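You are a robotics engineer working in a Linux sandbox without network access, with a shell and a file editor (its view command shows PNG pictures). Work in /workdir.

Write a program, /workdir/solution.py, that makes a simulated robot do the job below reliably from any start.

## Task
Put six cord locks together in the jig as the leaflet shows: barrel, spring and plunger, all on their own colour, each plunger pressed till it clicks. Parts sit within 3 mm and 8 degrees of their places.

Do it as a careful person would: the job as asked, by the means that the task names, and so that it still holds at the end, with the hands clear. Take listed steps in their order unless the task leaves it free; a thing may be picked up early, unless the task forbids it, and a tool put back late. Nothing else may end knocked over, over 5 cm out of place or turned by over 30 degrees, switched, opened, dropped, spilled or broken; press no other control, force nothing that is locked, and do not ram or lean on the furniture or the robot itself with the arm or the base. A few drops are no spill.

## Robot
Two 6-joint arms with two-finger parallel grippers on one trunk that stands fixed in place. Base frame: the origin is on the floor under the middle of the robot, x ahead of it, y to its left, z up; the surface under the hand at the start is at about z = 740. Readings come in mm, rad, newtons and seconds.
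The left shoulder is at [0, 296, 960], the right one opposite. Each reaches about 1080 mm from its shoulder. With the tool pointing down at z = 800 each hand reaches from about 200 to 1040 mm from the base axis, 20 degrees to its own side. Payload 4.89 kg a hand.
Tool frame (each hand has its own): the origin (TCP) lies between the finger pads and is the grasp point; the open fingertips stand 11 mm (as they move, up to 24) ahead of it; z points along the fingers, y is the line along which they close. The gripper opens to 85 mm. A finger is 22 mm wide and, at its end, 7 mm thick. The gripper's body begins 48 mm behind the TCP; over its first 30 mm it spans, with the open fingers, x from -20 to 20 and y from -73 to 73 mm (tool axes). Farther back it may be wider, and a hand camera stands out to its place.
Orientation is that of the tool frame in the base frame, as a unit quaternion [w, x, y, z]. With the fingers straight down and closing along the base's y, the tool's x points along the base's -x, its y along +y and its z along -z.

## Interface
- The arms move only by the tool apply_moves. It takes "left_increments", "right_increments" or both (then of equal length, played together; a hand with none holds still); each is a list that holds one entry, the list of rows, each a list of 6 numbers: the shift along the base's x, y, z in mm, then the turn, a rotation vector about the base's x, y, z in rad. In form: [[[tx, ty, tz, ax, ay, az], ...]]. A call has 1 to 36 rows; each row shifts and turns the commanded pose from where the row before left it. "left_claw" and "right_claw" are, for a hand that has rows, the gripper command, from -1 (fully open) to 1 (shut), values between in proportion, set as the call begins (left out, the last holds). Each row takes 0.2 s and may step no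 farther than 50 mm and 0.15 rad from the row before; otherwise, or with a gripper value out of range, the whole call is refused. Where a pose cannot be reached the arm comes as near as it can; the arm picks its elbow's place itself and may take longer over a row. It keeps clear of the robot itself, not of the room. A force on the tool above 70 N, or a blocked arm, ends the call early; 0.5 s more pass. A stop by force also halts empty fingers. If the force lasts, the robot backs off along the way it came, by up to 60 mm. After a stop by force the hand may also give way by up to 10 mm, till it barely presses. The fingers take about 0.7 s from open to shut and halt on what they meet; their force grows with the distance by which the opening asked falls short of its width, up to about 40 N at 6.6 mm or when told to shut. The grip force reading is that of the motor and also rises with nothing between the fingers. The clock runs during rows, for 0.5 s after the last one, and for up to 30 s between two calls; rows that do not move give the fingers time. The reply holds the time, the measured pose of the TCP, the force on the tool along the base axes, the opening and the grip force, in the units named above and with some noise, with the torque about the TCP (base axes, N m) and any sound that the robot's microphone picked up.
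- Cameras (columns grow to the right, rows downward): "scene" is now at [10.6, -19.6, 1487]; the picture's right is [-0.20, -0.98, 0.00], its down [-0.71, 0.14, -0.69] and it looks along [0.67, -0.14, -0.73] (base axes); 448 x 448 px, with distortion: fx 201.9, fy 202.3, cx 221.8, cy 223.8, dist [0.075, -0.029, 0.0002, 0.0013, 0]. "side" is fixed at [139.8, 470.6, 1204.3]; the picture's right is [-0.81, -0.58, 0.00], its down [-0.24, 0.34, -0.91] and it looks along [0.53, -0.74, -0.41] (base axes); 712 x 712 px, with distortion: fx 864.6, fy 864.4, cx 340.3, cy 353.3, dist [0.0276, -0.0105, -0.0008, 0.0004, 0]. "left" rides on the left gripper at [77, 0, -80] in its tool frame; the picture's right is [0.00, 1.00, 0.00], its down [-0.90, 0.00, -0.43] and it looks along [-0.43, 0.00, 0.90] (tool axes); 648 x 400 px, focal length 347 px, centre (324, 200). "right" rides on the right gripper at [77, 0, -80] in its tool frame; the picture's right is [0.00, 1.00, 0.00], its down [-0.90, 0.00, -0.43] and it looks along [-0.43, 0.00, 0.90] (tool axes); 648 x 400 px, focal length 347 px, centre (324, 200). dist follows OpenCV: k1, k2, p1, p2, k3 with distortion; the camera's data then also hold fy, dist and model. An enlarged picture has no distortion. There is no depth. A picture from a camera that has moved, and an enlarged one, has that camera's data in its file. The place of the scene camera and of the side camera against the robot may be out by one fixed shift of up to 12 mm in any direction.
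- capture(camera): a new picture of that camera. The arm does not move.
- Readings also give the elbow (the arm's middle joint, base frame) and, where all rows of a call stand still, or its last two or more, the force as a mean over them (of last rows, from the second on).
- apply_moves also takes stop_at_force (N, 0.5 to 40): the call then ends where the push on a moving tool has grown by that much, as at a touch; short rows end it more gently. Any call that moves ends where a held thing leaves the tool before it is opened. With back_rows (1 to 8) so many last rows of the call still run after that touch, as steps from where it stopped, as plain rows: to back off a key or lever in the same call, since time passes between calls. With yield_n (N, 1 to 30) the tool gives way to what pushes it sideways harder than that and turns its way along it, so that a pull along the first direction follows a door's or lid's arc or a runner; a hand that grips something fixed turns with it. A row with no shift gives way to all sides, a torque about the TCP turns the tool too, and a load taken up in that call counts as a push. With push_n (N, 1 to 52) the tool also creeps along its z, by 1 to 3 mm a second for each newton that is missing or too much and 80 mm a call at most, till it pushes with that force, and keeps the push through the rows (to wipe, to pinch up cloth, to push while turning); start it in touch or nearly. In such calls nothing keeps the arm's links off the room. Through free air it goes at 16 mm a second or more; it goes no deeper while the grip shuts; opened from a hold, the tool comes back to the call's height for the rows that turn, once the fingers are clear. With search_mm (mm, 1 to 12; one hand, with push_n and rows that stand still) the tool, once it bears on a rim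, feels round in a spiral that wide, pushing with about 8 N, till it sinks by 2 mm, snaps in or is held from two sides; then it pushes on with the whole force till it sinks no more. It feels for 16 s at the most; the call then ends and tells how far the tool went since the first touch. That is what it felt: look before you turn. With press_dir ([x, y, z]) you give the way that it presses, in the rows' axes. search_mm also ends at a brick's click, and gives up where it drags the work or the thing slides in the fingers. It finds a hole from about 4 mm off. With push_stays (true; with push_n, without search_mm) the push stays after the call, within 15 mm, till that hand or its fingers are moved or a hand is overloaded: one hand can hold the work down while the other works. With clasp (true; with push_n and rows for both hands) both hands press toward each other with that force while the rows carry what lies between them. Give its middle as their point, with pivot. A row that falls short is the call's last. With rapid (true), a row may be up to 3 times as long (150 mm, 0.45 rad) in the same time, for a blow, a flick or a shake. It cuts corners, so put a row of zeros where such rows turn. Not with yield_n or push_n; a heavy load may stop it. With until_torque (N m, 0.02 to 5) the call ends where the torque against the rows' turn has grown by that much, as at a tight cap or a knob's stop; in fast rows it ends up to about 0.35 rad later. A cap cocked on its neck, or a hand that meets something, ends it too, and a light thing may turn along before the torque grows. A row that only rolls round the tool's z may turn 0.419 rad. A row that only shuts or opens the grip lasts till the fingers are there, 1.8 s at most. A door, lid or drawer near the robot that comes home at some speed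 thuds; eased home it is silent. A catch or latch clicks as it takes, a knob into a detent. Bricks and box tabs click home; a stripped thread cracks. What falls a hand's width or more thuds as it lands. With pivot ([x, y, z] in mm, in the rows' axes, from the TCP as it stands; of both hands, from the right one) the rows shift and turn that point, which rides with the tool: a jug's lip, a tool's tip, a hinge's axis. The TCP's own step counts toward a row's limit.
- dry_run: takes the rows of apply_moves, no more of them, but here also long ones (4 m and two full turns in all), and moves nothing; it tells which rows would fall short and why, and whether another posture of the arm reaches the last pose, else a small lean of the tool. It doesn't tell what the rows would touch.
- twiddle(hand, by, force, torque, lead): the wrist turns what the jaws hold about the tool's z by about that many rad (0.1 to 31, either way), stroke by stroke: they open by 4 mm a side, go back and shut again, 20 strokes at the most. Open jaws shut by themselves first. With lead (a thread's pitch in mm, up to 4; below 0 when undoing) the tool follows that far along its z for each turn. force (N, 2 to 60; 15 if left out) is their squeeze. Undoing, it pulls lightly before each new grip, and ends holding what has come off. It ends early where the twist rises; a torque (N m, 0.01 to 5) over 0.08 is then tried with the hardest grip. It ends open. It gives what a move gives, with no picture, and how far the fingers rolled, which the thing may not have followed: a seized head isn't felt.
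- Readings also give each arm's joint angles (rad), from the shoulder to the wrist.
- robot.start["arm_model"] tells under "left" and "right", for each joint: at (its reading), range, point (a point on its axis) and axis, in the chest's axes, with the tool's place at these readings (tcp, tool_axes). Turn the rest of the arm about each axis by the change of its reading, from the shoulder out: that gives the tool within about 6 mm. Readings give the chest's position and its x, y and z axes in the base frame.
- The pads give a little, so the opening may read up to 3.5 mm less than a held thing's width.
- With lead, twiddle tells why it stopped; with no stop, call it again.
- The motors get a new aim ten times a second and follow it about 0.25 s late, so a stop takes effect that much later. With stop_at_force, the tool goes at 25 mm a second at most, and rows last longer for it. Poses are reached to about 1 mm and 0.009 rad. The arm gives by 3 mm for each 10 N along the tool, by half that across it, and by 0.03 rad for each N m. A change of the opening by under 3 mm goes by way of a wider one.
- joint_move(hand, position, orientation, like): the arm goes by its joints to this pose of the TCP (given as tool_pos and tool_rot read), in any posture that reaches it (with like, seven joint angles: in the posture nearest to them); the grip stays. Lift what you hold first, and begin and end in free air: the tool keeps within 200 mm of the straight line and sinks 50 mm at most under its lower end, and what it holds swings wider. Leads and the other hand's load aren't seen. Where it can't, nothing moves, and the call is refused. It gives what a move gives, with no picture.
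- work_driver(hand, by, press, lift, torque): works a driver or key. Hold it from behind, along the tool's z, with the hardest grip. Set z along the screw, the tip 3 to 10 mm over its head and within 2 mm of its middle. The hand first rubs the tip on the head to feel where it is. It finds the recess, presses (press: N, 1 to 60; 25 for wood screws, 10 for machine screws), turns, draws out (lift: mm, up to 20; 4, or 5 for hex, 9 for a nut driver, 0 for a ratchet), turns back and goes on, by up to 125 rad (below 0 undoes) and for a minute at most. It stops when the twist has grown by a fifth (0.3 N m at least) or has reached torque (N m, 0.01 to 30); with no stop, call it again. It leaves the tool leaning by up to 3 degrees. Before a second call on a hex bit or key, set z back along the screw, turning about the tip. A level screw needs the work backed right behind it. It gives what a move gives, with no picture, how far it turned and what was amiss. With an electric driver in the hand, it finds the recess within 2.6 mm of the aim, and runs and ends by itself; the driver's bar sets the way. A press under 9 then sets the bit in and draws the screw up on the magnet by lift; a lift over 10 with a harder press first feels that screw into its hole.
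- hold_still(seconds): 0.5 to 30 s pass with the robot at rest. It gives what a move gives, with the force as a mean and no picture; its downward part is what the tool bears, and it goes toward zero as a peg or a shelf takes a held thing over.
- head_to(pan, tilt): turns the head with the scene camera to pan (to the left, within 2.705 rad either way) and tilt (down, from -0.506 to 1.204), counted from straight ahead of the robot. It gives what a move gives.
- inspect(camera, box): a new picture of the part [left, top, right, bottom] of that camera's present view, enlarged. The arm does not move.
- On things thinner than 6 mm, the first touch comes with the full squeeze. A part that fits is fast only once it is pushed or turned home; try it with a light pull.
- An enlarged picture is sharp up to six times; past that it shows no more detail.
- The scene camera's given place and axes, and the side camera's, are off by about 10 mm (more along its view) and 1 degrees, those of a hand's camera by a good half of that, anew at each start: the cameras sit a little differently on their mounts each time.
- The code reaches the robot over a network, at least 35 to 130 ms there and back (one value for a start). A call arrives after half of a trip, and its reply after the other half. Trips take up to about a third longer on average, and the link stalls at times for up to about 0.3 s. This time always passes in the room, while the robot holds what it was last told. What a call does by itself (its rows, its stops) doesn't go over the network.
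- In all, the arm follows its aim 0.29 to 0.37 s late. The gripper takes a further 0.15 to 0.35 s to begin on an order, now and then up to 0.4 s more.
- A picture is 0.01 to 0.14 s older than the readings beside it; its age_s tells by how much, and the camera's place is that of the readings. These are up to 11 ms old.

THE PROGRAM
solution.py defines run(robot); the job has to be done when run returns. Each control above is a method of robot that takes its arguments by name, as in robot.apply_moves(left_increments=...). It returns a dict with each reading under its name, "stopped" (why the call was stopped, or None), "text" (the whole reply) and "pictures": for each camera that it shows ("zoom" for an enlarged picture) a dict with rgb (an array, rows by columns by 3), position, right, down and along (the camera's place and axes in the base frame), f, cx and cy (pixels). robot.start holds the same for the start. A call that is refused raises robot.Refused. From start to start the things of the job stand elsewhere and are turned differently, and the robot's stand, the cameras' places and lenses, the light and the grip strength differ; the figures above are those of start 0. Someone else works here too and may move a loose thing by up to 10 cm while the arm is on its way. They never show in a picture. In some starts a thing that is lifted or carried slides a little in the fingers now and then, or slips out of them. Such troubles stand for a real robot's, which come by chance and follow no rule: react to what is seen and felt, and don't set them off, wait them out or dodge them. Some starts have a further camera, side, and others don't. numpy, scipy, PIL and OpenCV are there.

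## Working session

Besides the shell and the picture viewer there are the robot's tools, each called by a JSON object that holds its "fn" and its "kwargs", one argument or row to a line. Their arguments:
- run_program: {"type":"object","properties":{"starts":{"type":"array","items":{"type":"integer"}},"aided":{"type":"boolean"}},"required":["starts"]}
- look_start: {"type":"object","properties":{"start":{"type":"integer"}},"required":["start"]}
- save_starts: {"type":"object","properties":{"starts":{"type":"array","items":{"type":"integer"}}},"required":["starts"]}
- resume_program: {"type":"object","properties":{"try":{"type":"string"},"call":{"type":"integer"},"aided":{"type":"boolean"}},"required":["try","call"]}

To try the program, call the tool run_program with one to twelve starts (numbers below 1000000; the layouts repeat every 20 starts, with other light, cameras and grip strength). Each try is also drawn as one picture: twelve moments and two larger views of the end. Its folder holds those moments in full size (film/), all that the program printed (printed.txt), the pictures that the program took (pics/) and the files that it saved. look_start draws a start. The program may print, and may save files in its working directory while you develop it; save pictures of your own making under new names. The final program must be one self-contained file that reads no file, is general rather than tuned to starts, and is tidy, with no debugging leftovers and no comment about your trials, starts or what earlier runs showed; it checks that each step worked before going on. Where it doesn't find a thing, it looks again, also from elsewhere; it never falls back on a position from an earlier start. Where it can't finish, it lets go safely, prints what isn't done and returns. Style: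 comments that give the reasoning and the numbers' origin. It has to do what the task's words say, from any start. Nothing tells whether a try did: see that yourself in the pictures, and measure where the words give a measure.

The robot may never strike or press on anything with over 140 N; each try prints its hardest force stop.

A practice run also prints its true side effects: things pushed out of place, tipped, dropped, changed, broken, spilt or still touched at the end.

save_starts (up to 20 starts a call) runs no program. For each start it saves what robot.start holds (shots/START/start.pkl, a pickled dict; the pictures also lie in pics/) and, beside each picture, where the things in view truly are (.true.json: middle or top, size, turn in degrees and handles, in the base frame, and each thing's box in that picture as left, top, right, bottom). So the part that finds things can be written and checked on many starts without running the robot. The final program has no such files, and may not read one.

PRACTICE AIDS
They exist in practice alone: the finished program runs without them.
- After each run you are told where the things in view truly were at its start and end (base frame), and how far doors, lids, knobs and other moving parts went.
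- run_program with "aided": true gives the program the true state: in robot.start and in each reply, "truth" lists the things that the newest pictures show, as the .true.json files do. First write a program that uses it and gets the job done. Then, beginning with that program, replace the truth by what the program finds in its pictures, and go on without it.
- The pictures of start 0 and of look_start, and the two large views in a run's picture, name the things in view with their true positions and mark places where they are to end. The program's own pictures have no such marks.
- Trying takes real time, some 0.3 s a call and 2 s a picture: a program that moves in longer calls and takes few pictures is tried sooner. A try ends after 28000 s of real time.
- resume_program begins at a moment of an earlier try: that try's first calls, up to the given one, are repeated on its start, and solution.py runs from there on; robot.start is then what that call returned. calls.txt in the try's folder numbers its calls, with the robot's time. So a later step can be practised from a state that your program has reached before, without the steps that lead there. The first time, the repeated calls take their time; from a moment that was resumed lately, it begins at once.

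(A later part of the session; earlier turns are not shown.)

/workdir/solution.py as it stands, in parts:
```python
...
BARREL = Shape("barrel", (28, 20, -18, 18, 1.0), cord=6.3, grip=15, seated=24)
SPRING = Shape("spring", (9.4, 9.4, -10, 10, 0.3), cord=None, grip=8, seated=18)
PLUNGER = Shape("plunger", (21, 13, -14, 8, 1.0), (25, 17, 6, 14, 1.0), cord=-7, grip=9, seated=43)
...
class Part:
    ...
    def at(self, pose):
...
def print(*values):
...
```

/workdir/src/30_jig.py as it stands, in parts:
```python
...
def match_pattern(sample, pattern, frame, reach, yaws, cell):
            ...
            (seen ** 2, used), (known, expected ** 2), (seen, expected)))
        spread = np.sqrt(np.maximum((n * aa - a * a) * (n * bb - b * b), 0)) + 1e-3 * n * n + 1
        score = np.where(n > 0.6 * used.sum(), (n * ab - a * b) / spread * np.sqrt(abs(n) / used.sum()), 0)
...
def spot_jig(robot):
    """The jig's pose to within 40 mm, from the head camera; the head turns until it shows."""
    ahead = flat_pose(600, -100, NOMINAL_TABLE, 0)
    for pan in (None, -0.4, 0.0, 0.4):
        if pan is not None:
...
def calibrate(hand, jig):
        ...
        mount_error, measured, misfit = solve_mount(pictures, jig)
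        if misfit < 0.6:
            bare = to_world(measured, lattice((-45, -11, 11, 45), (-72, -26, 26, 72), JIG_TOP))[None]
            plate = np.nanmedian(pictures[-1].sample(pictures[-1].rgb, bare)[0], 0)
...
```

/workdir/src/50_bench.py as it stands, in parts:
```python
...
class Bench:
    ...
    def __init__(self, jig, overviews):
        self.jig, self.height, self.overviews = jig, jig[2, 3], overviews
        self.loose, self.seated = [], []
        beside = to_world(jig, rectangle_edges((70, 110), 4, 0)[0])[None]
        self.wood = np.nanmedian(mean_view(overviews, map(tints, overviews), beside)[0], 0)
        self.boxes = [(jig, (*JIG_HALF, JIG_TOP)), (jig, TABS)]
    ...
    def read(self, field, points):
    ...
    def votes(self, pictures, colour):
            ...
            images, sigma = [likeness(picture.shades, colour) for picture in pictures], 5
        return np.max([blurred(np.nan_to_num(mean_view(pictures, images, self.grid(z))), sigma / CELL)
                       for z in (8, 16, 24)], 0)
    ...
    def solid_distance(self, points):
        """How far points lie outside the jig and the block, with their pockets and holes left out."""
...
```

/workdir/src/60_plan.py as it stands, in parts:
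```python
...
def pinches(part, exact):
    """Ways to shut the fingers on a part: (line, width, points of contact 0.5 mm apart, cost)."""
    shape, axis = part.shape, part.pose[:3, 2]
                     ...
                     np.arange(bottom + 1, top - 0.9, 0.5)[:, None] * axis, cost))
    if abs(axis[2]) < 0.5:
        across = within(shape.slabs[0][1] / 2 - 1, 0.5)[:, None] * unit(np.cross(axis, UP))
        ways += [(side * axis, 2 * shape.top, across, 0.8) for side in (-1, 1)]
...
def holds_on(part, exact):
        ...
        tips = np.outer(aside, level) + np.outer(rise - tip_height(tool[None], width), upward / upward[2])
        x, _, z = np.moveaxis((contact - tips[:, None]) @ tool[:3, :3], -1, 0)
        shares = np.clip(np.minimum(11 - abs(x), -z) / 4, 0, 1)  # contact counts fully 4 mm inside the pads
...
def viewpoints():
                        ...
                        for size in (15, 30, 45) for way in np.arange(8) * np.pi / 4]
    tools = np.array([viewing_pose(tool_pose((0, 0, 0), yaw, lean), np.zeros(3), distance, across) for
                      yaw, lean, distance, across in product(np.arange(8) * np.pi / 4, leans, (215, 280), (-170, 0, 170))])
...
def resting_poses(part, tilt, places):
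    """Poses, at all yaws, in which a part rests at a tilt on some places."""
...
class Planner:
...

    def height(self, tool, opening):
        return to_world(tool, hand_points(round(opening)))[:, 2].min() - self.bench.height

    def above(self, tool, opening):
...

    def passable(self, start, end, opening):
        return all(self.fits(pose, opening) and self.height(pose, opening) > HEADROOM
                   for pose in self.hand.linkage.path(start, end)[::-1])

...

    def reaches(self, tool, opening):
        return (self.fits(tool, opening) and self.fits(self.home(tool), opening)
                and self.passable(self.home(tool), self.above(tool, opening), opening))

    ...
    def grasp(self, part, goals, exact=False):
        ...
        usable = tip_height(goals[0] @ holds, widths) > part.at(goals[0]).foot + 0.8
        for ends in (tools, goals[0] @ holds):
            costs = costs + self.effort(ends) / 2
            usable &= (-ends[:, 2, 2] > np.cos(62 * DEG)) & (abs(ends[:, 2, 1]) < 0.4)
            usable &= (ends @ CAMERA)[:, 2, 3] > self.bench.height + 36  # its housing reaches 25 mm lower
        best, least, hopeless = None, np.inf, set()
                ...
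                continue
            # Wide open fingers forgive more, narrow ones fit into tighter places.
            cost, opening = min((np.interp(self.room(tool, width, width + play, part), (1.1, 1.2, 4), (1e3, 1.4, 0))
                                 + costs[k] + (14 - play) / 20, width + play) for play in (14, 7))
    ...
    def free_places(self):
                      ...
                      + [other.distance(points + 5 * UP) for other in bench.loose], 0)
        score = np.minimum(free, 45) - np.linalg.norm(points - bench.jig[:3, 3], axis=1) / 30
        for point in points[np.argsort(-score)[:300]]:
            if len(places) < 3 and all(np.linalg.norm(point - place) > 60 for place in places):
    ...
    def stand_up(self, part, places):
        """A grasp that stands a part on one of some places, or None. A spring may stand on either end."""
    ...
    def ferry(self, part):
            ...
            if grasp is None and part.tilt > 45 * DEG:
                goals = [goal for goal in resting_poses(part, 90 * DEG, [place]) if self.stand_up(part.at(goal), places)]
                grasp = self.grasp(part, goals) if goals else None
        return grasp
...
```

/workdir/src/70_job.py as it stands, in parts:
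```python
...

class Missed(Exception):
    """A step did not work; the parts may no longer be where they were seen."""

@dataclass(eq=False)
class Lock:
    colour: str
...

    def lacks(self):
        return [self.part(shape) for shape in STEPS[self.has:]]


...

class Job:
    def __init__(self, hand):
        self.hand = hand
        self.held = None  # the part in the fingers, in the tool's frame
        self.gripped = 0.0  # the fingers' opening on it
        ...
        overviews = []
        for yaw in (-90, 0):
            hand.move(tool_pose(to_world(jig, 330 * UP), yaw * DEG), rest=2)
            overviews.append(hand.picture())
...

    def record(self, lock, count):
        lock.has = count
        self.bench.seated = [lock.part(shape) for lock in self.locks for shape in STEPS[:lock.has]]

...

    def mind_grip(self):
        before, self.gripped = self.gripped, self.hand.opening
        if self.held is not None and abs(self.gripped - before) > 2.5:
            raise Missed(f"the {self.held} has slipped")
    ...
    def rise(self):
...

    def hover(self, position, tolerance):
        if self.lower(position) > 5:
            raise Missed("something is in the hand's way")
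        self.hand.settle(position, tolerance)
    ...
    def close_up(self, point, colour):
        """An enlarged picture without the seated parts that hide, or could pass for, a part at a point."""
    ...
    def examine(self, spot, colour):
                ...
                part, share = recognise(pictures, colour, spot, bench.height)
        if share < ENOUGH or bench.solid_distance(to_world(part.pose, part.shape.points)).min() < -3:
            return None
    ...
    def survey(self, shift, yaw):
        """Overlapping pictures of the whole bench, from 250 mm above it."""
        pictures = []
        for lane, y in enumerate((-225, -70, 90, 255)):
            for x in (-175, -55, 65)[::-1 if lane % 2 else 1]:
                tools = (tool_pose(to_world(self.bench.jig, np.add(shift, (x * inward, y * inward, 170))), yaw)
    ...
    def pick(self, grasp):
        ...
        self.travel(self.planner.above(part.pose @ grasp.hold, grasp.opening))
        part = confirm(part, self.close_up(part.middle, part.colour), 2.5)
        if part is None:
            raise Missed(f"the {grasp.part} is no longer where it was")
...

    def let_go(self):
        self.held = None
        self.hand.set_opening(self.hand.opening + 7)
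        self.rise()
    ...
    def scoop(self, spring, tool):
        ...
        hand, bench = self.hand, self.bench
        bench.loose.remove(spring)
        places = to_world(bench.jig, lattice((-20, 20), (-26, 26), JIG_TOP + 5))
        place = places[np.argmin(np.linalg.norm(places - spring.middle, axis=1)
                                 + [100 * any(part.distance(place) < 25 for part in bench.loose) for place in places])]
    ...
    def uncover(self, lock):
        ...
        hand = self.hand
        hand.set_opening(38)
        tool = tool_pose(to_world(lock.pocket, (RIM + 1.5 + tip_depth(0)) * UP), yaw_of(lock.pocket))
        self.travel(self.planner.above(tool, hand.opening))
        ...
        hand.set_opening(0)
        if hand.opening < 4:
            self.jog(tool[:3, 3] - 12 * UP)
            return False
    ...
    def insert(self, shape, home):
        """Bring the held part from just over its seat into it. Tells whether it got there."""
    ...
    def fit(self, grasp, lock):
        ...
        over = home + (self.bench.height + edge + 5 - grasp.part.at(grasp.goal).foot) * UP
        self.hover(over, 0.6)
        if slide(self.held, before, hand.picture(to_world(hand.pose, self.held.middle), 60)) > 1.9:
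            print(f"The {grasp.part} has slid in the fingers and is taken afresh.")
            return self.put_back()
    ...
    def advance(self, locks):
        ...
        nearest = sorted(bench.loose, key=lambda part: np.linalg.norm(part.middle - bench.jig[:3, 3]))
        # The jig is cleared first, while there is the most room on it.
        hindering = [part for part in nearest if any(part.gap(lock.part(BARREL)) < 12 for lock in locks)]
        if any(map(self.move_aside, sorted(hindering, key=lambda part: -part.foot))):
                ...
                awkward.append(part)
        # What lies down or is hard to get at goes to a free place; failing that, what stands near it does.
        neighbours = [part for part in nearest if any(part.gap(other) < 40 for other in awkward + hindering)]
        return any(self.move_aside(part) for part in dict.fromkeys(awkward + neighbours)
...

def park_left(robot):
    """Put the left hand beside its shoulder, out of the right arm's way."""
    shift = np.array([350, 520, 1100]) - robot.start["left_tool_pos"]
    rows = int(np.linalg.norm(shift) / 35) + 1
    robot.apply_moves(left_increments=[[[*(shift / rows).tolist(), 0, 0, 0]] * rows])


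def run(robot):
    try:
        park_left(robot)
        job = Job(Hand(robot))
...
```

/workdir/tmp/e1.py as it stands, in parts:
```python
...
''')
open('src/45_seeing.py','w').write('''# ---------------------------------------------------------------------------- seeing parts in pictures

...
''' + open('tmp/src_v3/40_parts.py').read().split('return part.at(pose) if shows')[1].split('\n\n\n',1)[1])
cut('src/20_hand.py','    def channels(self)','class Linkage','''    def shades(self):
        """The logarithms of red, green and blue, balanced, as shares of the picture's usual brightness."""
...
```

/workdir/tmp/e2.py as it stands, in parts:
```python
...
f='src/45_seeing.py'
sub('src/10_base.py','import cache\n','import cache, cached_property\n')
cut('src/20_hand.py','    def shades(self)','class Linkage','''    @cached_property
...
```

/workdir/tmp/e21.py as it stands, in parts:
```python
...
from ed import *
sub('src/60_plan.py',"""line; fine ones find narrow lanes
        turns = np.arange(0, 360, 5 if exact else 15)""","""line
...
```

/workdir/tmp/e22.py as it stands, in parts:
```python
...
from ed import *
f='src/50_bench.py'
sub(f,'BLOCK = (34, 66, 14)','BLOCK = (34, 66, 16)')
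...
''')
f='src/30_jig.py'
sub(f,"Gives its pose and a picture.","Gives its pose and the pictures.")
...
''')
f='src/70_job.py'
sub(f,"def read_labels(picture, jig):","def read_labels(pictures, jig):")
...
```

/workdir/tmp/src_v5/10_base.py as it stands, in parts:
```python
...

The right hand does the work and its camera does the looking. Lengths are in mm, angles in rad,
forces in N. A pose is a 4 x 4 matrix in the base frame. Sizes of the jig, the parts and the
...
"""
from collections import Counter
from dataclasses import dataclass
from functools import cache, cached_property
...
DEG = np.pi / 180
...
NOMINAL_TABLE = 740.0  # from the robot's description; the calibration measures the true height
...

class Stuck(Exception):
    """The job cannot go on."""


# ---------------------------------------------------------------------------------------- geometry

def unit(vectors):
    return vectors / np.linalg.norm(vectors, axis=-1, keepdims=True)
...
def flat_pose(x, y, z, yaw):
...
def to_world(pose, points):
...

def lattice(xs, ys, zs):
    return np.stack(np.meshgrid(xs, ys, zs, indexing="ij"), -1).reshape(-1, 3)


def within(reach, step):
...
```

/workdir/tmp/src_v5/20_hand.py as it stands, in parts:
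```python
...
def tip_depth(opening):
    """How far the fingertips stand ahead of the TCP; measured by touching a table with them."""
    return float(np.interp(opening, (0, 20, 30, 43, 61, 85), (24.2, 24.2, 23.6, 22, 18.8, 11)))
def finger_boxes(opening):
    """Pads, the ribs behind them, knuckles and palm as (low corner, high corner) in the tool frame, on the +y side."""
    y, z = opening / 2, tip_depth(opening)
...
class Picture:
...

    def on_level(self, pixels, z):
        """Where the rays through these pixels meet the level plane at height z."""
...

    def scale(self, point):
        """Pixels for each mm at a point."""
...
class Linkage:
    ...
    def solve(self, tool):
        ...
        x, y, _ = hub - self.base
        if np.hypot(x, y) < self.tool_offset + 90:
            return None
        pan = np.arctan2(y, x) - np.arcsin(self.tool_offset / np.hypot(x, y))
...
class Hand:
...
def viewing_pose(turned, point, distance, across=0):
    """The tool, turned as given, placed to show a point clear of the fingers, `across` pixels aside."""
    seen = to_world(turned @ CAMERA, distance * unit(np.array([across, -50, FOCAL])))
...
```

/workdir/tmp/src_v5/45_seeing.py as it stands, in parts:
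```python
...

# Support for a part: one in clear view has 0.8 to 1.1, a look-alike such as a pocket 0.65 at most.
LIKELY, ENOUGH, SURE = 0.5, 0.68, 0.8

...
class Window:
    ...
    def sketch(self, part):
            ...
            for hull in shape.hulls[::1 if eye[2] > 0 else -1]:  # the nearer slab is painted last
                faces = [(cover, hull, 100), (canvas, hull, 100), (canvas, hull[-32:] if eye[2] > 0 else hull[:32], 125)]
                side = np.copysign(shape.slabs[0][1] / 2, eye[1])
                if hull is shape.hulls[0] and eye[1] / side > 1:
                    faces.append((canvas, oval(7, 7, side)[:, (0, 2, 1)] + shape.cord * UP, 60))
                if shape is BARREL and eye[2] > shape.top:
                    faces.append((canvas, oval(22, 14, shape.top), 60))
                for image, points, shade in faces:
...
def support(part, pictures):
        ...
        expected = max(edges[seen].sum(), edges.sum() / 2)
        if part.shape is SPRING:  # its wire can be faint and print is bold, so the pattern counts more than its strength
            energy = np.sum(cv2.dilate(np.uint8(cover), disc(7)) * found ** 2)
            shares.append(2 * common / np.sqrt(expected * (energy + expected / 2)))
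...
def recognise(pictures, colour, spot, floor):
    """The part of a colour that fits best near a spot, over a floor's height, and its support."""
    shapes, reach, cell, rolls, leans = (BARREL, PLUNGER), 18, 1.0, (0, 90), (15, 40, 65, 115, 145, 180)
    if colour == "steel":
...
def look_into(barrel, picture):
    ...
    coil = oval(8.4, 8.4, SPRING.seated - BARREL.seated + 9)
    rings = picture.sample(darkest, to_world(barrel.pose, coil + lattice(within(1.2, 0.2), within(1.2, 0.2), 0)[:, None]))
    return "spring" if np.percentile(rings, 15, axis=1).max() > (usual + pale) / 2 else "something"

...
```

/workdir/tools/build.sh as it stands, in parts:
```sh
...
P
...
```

```bash
cd /workdir; for s in 2 7; do grep "BLOCK\|stock\|PRINT\|STOP\|uncover" runs/029_start$s/dev.txt | cut -c1-120;  grep "pick steel" runs/029_start$s/dev.txt | tail -6 | cut -c1-70; done; cp -r src tmp/src_v6; tools/build.sh; awk 'length>120{print FILENAME": "FNR": "length}' solution.py; python3 -m pyflakes solution.py 2>&1 | head
```

```text
144 stock [] 18 boxes 3
146 BLOCK [558.8 -230.1 739.8] [559.7 -229.8 753.8] -0.02 0.93
336 stock [] 18 boxes 3
752 PRINT All six cord locks are put together.
474 pick steel spring [578.0 -229.2 759.5] t0 y-177.0 lean [0.0 -0.0] 
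497 pick steel spring [754.5 -339.4 749.8] t0 y-147.0 lean [0.0 -0.0] 
521 pick steel spring [559.1 -252.4 765.9] t0 y150.0 lean [0.0 -0.0] h
545 pick steel spring [542.9 -229.4 759.3] t0 y-33.0 lean [0.0 -0.0] h
567 pick steel spring [542.8 -186.0 759.3] t0 y111.0 lean [0.0 -0.0] h
589 pick steel spring [494.6 -394.6 749.8] t0 y-63.0 lean [0.0 -0.0] h
151 stock [] 18 boxes 3
153 BLOCK [458.9 -230.0 739.7] [459.8 -229.4 753.7] 0.02 0.93
354 stock [] 18 boxes 3
765 PRINT All six cord locks are put together.
470 pick steel spring [477.1 -229.1 759.2] t0 y171.0 lean [0.0 -0.0] h
490 pick steel spring [681.3 -145.6 749.7] t0 y-132.0 lean [0.0 -0.0] 
516 pick steel spring [460.6 -250.7 766.0] t0 y-12.0 lean [0.0 -0.0] h
536 pick steel spring [443.3 -229.8 758.9] t0 y120.0 lean [0.0 -0.0] h
565 pick steel spring [442.9 -186.1 759.0] t0 y168.0 lean [0.0 -0.0] h
586 pick steel spring [404.3 -164.9 749.7] t0 y-36.0 lean [0.0 -0.0] h
solution.py: 692: 121
solution.py: 734: 121
solution.py: 796: 122
solution.py: 1051: 123
solution.py: 1190: 121
python3.13: No module named pyflakes
```

```bash
cd /workdir; cat > tmp/e23.py <<'E'
import sys; sys.path.insert(0,'tools')
from ed import *
f='src/10_base.py'
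cut(f,'The right hand does the work','"""\nfrom collections','''The right hand does the work and its camera does the looking:

1. Find the jig, measure the camera's mount on it, and read the colours of its labels.
2. Survey the bench, and measure each loose part in two to four close views.
3. Fit one part after the other; one that lies down or is in the way is first stood on a free place.
4. Check each step: the grip by its opening, the way in by force, a plunger by its click, and the
   result by a look into the lock. After a mishap, look at everything again and go on from there.

Lengths are in mm, angles in rad, forces in N. A pose is a 4 x 4 matrix in the base frame. Sizes of
the jig, the parts and the gripper come from the robot's description or were measured in rectified
close-up pictures.
''')
sub(f,'''class Stuck(Exception):
    """The job cannot go on."""
''','''class Stuck(Exception):
    """The job cannot go on."""


class Missed(Exception):
    """A step did not work; the parts may no longer be where they were seen."""
''')
sub(f,'''def lattice(xs, ys, zs):
''','''def lattice(xs, ys, zs):
    """All points that have one of the given values in each axis."""
''')

f='src/20_hand.py'
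sub(f,'''"""How far the fingertips stand ahead of the TCP; measured by touching a table with them."""''',
 '''"""How far the fingertips stand ahead of the TCP: they swing from 11 mm, open, to 24 mm, shut."""''')
sub(f,'''"""Pads, the ribs behind them, knuckles and palm as (low corner, high corner) in the tool frame, on the +y side."""''',
 '''"""The +y half of the gripper as boxes (low corner, high corner): pad, rib, knuckle and palm."""''')
sub(f,'''        if np.hypot(x, y) < self.tool_offset + 90:
''','''        if np.hypot(x, y) < self.tool_offset + 90:  # nearer its first axis, the arm would swing wildly
''')
sub(f,'''"""The tool, turned as given, placed to show a point clear of the fingers, `across` pixels aside."""''',
 '''"""The tool, turned as given, placed to show a point `across` pixels aside and 50 up, clear of the fingers."""''')

f='src/30_jig.py'
sub(f,'''        spread = np.sqrt(np.maximum((n * aa''','''        # The correlation over the cells that both know, which have to be 60 % of the pattern.
        spread = np.sqrt(np.maximum((n * aa''')
sub(f,'''    ahead = flat_pose(600, -100, NOMINAL_TABLE, 0)
''','''    ahead = flat_pose(600, -100, NOMINAL_TABLE, 0)  # 400 mm round this is what the right hand can work on
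''')
sub(f,'''        if misfit < 0.6:
''','''        if misfit < 0.6:  # pixels, about 0.25 mm
            # The plate is grey, so its bare places between the pockets show the colour cast.
''')

f='src/45_seeing.py'
sub(f,'''# Support for a part: one in clear view has 0.8 to 1.1, a look-alike such as a pocket 0.65 at most.
''','''# Shares of a part's sketch that show in a picture: about all of it for a part in clear view, up to
# two thirds for a look-alike such as a pocket. A half will do for a part that is already known.
''')
sub(f,'''                faces = [(cover, hull, 100), (canvas, hull, 100), (canvas, hull[-32:] if eye[2] > 0 else hull[:32], 125)]
''','''                end = hull[-32:] if eye[2] > 0 else hull[:32]
                faces = [(cover, hull, 100), (canvas, hull, 100), (canvas, end, 125)]
''')
sub(f,'''eye[1] / side > 1:
''','''eye[1] / side > 1:  # the cord's hole
''')
sub(f,'''eye[2] > shape.top:
''','''eye[2] > shape.top:  # the bore's mouth
''')
sub(f,'''        if part.shape is SPRING:  # its wire can be faint and print is bold, so the pattern counts more than its strength
''','''        if part.shape is SPRING:  # wire can be faint and print is bold, so the pattern counts more than its strength
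''')
sub(f,'''    rings = picture.sample(darkest, to_world(barrel.pose, coil + lattice(within(1.2, 0.2), within(1.2, 0.2), 0)[:, None]))
''','''    play = lattice(within(1.2, 0.2), within(1.2, 0.2), 0)
    rings = picture.sample(darkest, to_world(barrel.pose, coil + play[:, None]))
''')
sub(f,'''    shapes, reach, cell, rolls, leans = (BARREL, PLUNGER), 18''','''    # The search reaches about half a part's length from the spot, in cells that still show its outline or wire.
    shapes, reach, cell, rolls, leans = (BARREL, PLUNGER), 18''')

f='src/50_bench.py'
sub(f,'''        self.loose, self.seated = [], []
''','''        self.loose, self.seated = [], []
        # The wood's colour is taken from a strip round the jig.
''')
sub(f,'''        return np.max([blurred(np.nan_to_num(mean_view''','''        # The views of a part coincide only at its own height, so three heights are tried.
        return np.max([blurred(np.nan_to_num(mean_view''')

f='src/60_plan.py'
sub(f,'''    """Ways to shut the fingers on a part: (line, width, points of contact 0.5 mm apart, cost)."""''',
'''    """Nearly level lines along which the fingers can shut on a part: (line, width, contact, cost).

    The contact is a row of points, 0.5 mm apart. Exact pinches are square to the part.
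    """''')
sub(f,'''    if abs(axis[2]) < 0.5:
''','''    if abs(axis[2]) < 0.5:  # a part that lies can also be held by its ends
''')
sub(f,'''        x, _, z = np.moveaxis((contact - tips[:, None])''','''        # A good hold has 6 mm of contact, in the pads' middle and over the part's.
        x, _, z = np.moveaxis((contact - tips[:, None])''')
cut(f,'    tools = np.array([viewing_pose(tool_pose((0, 0, 0), yaw, lean)','    eyes =','''    choices = product(np.arange(8) * np.pi / 4, leans, (215, 280), (-170, 0, 170))
    tools = np.array([viewing_pose(tool_pose((0, 0, 0), yaw, lean), np.zeros(3), distance, across)
                      for yaw, lean, distance, across in choices])
''')
sub(f,'''    def height(self, tool, opening):
''','''    def height(self, tool, opening):
        """The height of the hand's lowest point over the table."""
''')
sub(f,'''    def passable(self, start, end, opening):
''','''    def passable(self, start, end, opening):
        """Whether the straight way between two poses is within reach and over everything."""
''')
sub(f,'''    def reaches(self, tool, opening):
''','''    def reaches(self, tool, opening):
        """Whether the hand can get to a pose, coming from over the jig."""
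''')
sub(f,'''        for ends in (tools, goals[0] @ holds):
''','''        for ends in (tools, goals[0] @ holds):  # leant by over 62 degrees, the wrist would meet the table
''')
sub(f,'''  # its housing reaches 25 mm lower''','''  # the camera's housing reaches 25 mm lower''')
sub(f,'''            # Wide open fingers forgive more, narrow ones fit into tighter places.
''','''            # Wide open fingers forgive more, narrow ones fit into tighter places. The arm is true to 1 mm.
''')
sub(f,'''        score = np.minimum(free, 45) - np.linalg.norm(points - bench.jig[:3, 3], axis=1) / 30
''','''        # 45 mm all round leave room for the open fingers; beyond that, the nearer the jig the better.
        score = np.minimum(free, 45) - np.linalg.norm(points - bench.jig[:3, 3], axis=1) / 30
''')
sub(f,'''                goals = [goal for goal in resting_poses(part, 90 * DEG, [place]) if self.stand_up(part.at(goal), places)]
''','''                lying = resting_poses(part, 90 * DEG, [place])
                goals = [goal for goal in lying if self.stand_up(part.at(goal), places)]
''')

f='src/70_job.py'
cut(f,'class Missed(Exception):','@dataclass(eq=False)\nclass Lock','')
sub(f,'''    def lacks(self):
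''','''    def lacks(self):
        """The parts that are still to be put in, in their order."""
''')
sub(f,'''class Job:
''','''class Job:
    """Looks for the parts, handles them, and keeps track of how far each lock has come."""

''')
sub(f,'''        for yaw in (-90, 0):
            hand.move''','''        for yaw in (-90, 0):  # from high up, to see where the table ends
            hand.move''')
sub(f,'''    def record(self, lock, count):
''','''    def record(self, lock, count):
        """Note how many of a lock's parts are in."""
''')
sub(f,'''    def mind_grip(self):
''','''    def mind_grip(self):
        """The fingers shut further on a part that twists or leaves them; 2.5 mm is well above the noise."""
''')
sub(f,'''    def hover(self, position, tolerance):
''','''    def hover(self, position, tolerance):
        """Go exactly to a position below, where nothing should be in the way."""
''')
sub(f,'''        if share < ENOUGH or bench.solid_distance(''','''        # What seems to lie inside the jig or the block is only a pattern on it.
        if share < ENOUGH or bench.solid_distance(''')
sub(f,'''        pictures = []
        for lane, y in''','''        pictures = []
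        # A picture covers about 450 by 300 mm. A pose that is out of reach is drawn in toward the jig.
        for lane, y in''')
sub(f,'''        part = confirm(part, self.close_up(part.middle, part.colour), 2.5)
''','''        # A last look, as someone may have moved it. The open fingers leave at least 3.5 mm a side.
        part = confirm(part, self.close_up(part.middle, part.colour), 2.5)
''')
sub(f,'''    def let_go(self):
''','''    def let_go(self):
        """Open the fingers by no more than the planner has left room for, and rise."""
''')
sub(f,'''        bench.loose.remove(spring)
''','''        bench.loose.remove(spring)
        # So slight a hold bears no long way: the spring goes to the nearest free strip between the pockets.
''')
sub(f,'''        hand.set_opening(38)
''','''        hand.set_opening(38)  # wider than a part's length
''')
sub(f,'''        if hand.opening < 4:
            self.jog''','''        if hand.opening < 4:  # a spring is 9 mm wide, a plunger 13 at least
            self.jog''')
sub(f,'''        self.hover(over, 0.6)
''','''        self.hover(over, 0.6)
        # The chamfers take up about 2 mm, so a part that has slid farther would jam on the edge.
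''')
sub(f,'''        # The jig is cleared first, while there is the most room on it.
''','''        # The jig is cleared first, while there is the most room on it: a finger needs 12 mm beside a barrel.
''')
sub(f,'''        # What lies down or is hard to get at goes to a free place; failing that, what stands near it does.
''','''        # What lies down or is hard to get at goes to a free place; failing that, what stands within
        # the open fingers' reach of it does.
''')
cut(f,'def park_left','def run(robot)','''def park_left(robot):
    """Put the left hand beside its shoulder, out of the right arm's way."""
    shift = np.array([350, 520, 1100]) - robot.start["left_tool_pos"]
    rows = int(np.linalg.norm(shift) / 35) + 1
    reply = robot.apply_moves(left_increments=[[[*(shift / rows).tolist(), 0, 0, 0]] * rows])
    if reply["left_tool_pos"][1] < 296:  # still nearer the middle than its shoulder
        raise Stuck("the left hand can't get out of the way")


''')
E
python3 tmp/e23.py; tools/build.sh; awk 'length>120{print FILENAME": "FNR": "length}' solution.py; python3 - <<'E'
import ast,re
def strip(path):
    t=ast.parse(open(path).read())
    for n in ast.walk(t):
        if isinstance(n,(ast.FunctionDef,ast.ClassDef,ast.Module)) and n.body and isinstance(n.body[0],ast.Expr) and isinstance(getattr(n.body[0],'value',None),ast.Constant): n.body=n.body[1:] or [ast.Pass()]
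    return ast.unparse(t).split('\n')
import glob,difflib
open('tmp/old.py','w').write('\n\n'.join(open(f).read() for f in sorted(glob.glob('tmp/src_v6/[0-9]*.py'))))
print('\n'.join(l[:170] for l in difflib.unified_diff(strip('tmp/old.py'),strip('solution.py'),n=0,lineterm='') if l[0]!='@'))
s=open('solution.py').read(); t=ast.parse(s)
names=[n.name for n in ast.walk(t) if isinstance(n,(ast.FunctionDef,ast.ClassDef))]+[x.id for n in t.body if isinstance(n,ast.Assign) for x in ast.walk(n.targets[0]) if isinstance(x,ast.Name)]+[a.name for n in t.body if isinstance(n,ast.ImportFrom) for a in n.names]
code='\n'.join(strip('solution.py'))
print('unused:',[n for n in names if len(re.findall(r'\b'+n+r'\b',code))<2])
E
```

```text
--- 
+++ 
+    pass
+
+class Missed(Exception):
-                faces = [(cover, hull, 100), (canvas, hull, 100), (canvas, hull[-32:] if eye[2] > 0 else hull[:32], 125)]
+                end = hull[-32:] if eye[2] > 0 else hull[:32]
+                faces = [(cover, hull, 100), (canvas, hull, 100), (canvas, end, 125)]
-    rings = picture.sample(darkest, to_world(barrel.pose, coil + lattice(within(1.2, 0.2), within(1.2, 0.2), 0)[:, None]))
+    play = lattice(within(1.2, 0.2), within(1.2, 0.2), 0)
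+    rings = picture.sample(darkest, to_world(barrel.pose, coil + play[:, None]))
-    tools = np.array([viewing_pose(tool_pose((0, 0, 0), yaw, lean), np.zeros(3), distance, across) for yaw, lean, distance, across in product(np.arange(8) * np.pi / 4, l
+    choices = product(np.arange(8) * np.pi / 4, leans, (215, 280), (-170, 0, 170))
+    tools = np.array([viewing_pose(tool_pose((0, 0, 0), yaw, lean), np.zeros(3), distance, across) for yaw, lean, distance, across in choices])
-                goals = [goal for goal in resting_poses(part, 90 * DEG, [place]) if self.stand_up(part.at(goal), places)]
+                lying = resting_poses(part, 90 * DEG, [place])
+                goals = [goal for goal in lying if self.stand_up(part.at(goal), places)]
-
-class Missed(Exception):
-    pass
-    robot.apply_moves(left_increments=[[[*(shift / rows).tolist(), 0, 0, 0]] * rows])
+    reply = robot.apply_moves(left_increments=[[[*(shift / rows).tolist(), 0, 0, 0]] * rows])
+    if reply['left_tool_pos'][1] < 296:
+        raise Stuck("the left hand can't get out of the way")
unused: ['run', 'on_level', '__str__']
```

```bash
cd /workdir; python3 - <<'E'
import sys; sys.path.insert(0,'tools')
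from ed import *
cut('src/20_hand.py','    def on_level','    def scale','')
sub('src/70_job.py','about 450 by 300 mm','about 500 by 300 mm')
from logs import *
for s in (200,203,211):
    L=load('runs/027_start%d'%s); print(L[1][2]['left_tool_pos'], [ (unpack(r)['pictures']['zoom']['rgb'].shape, round(r['pictures']['zoom']['f'])) for n,_,r in L[:10] if n=='inspect'])
E
tools/build.sh tools/rec.py; rm -rf tmp/src_v6; cp -r src tmp/src_v6
```

```text
[348.4, 520.1, 1099.5] [((448, 448, 3), 306), ((400, 648, 3), 487), ((400, 648, 3), 490)]
[351.3, 520.3, 1100.2] [((448, 448, 3), 289), ((400, 648, 3), 487), ((400, 648, 3), 490)]
[351.4, 520.5, 1101.4] [((448, 448, 3), 323), ((400, 648, 3), 492), ((400, 648, 3), 491)]
```

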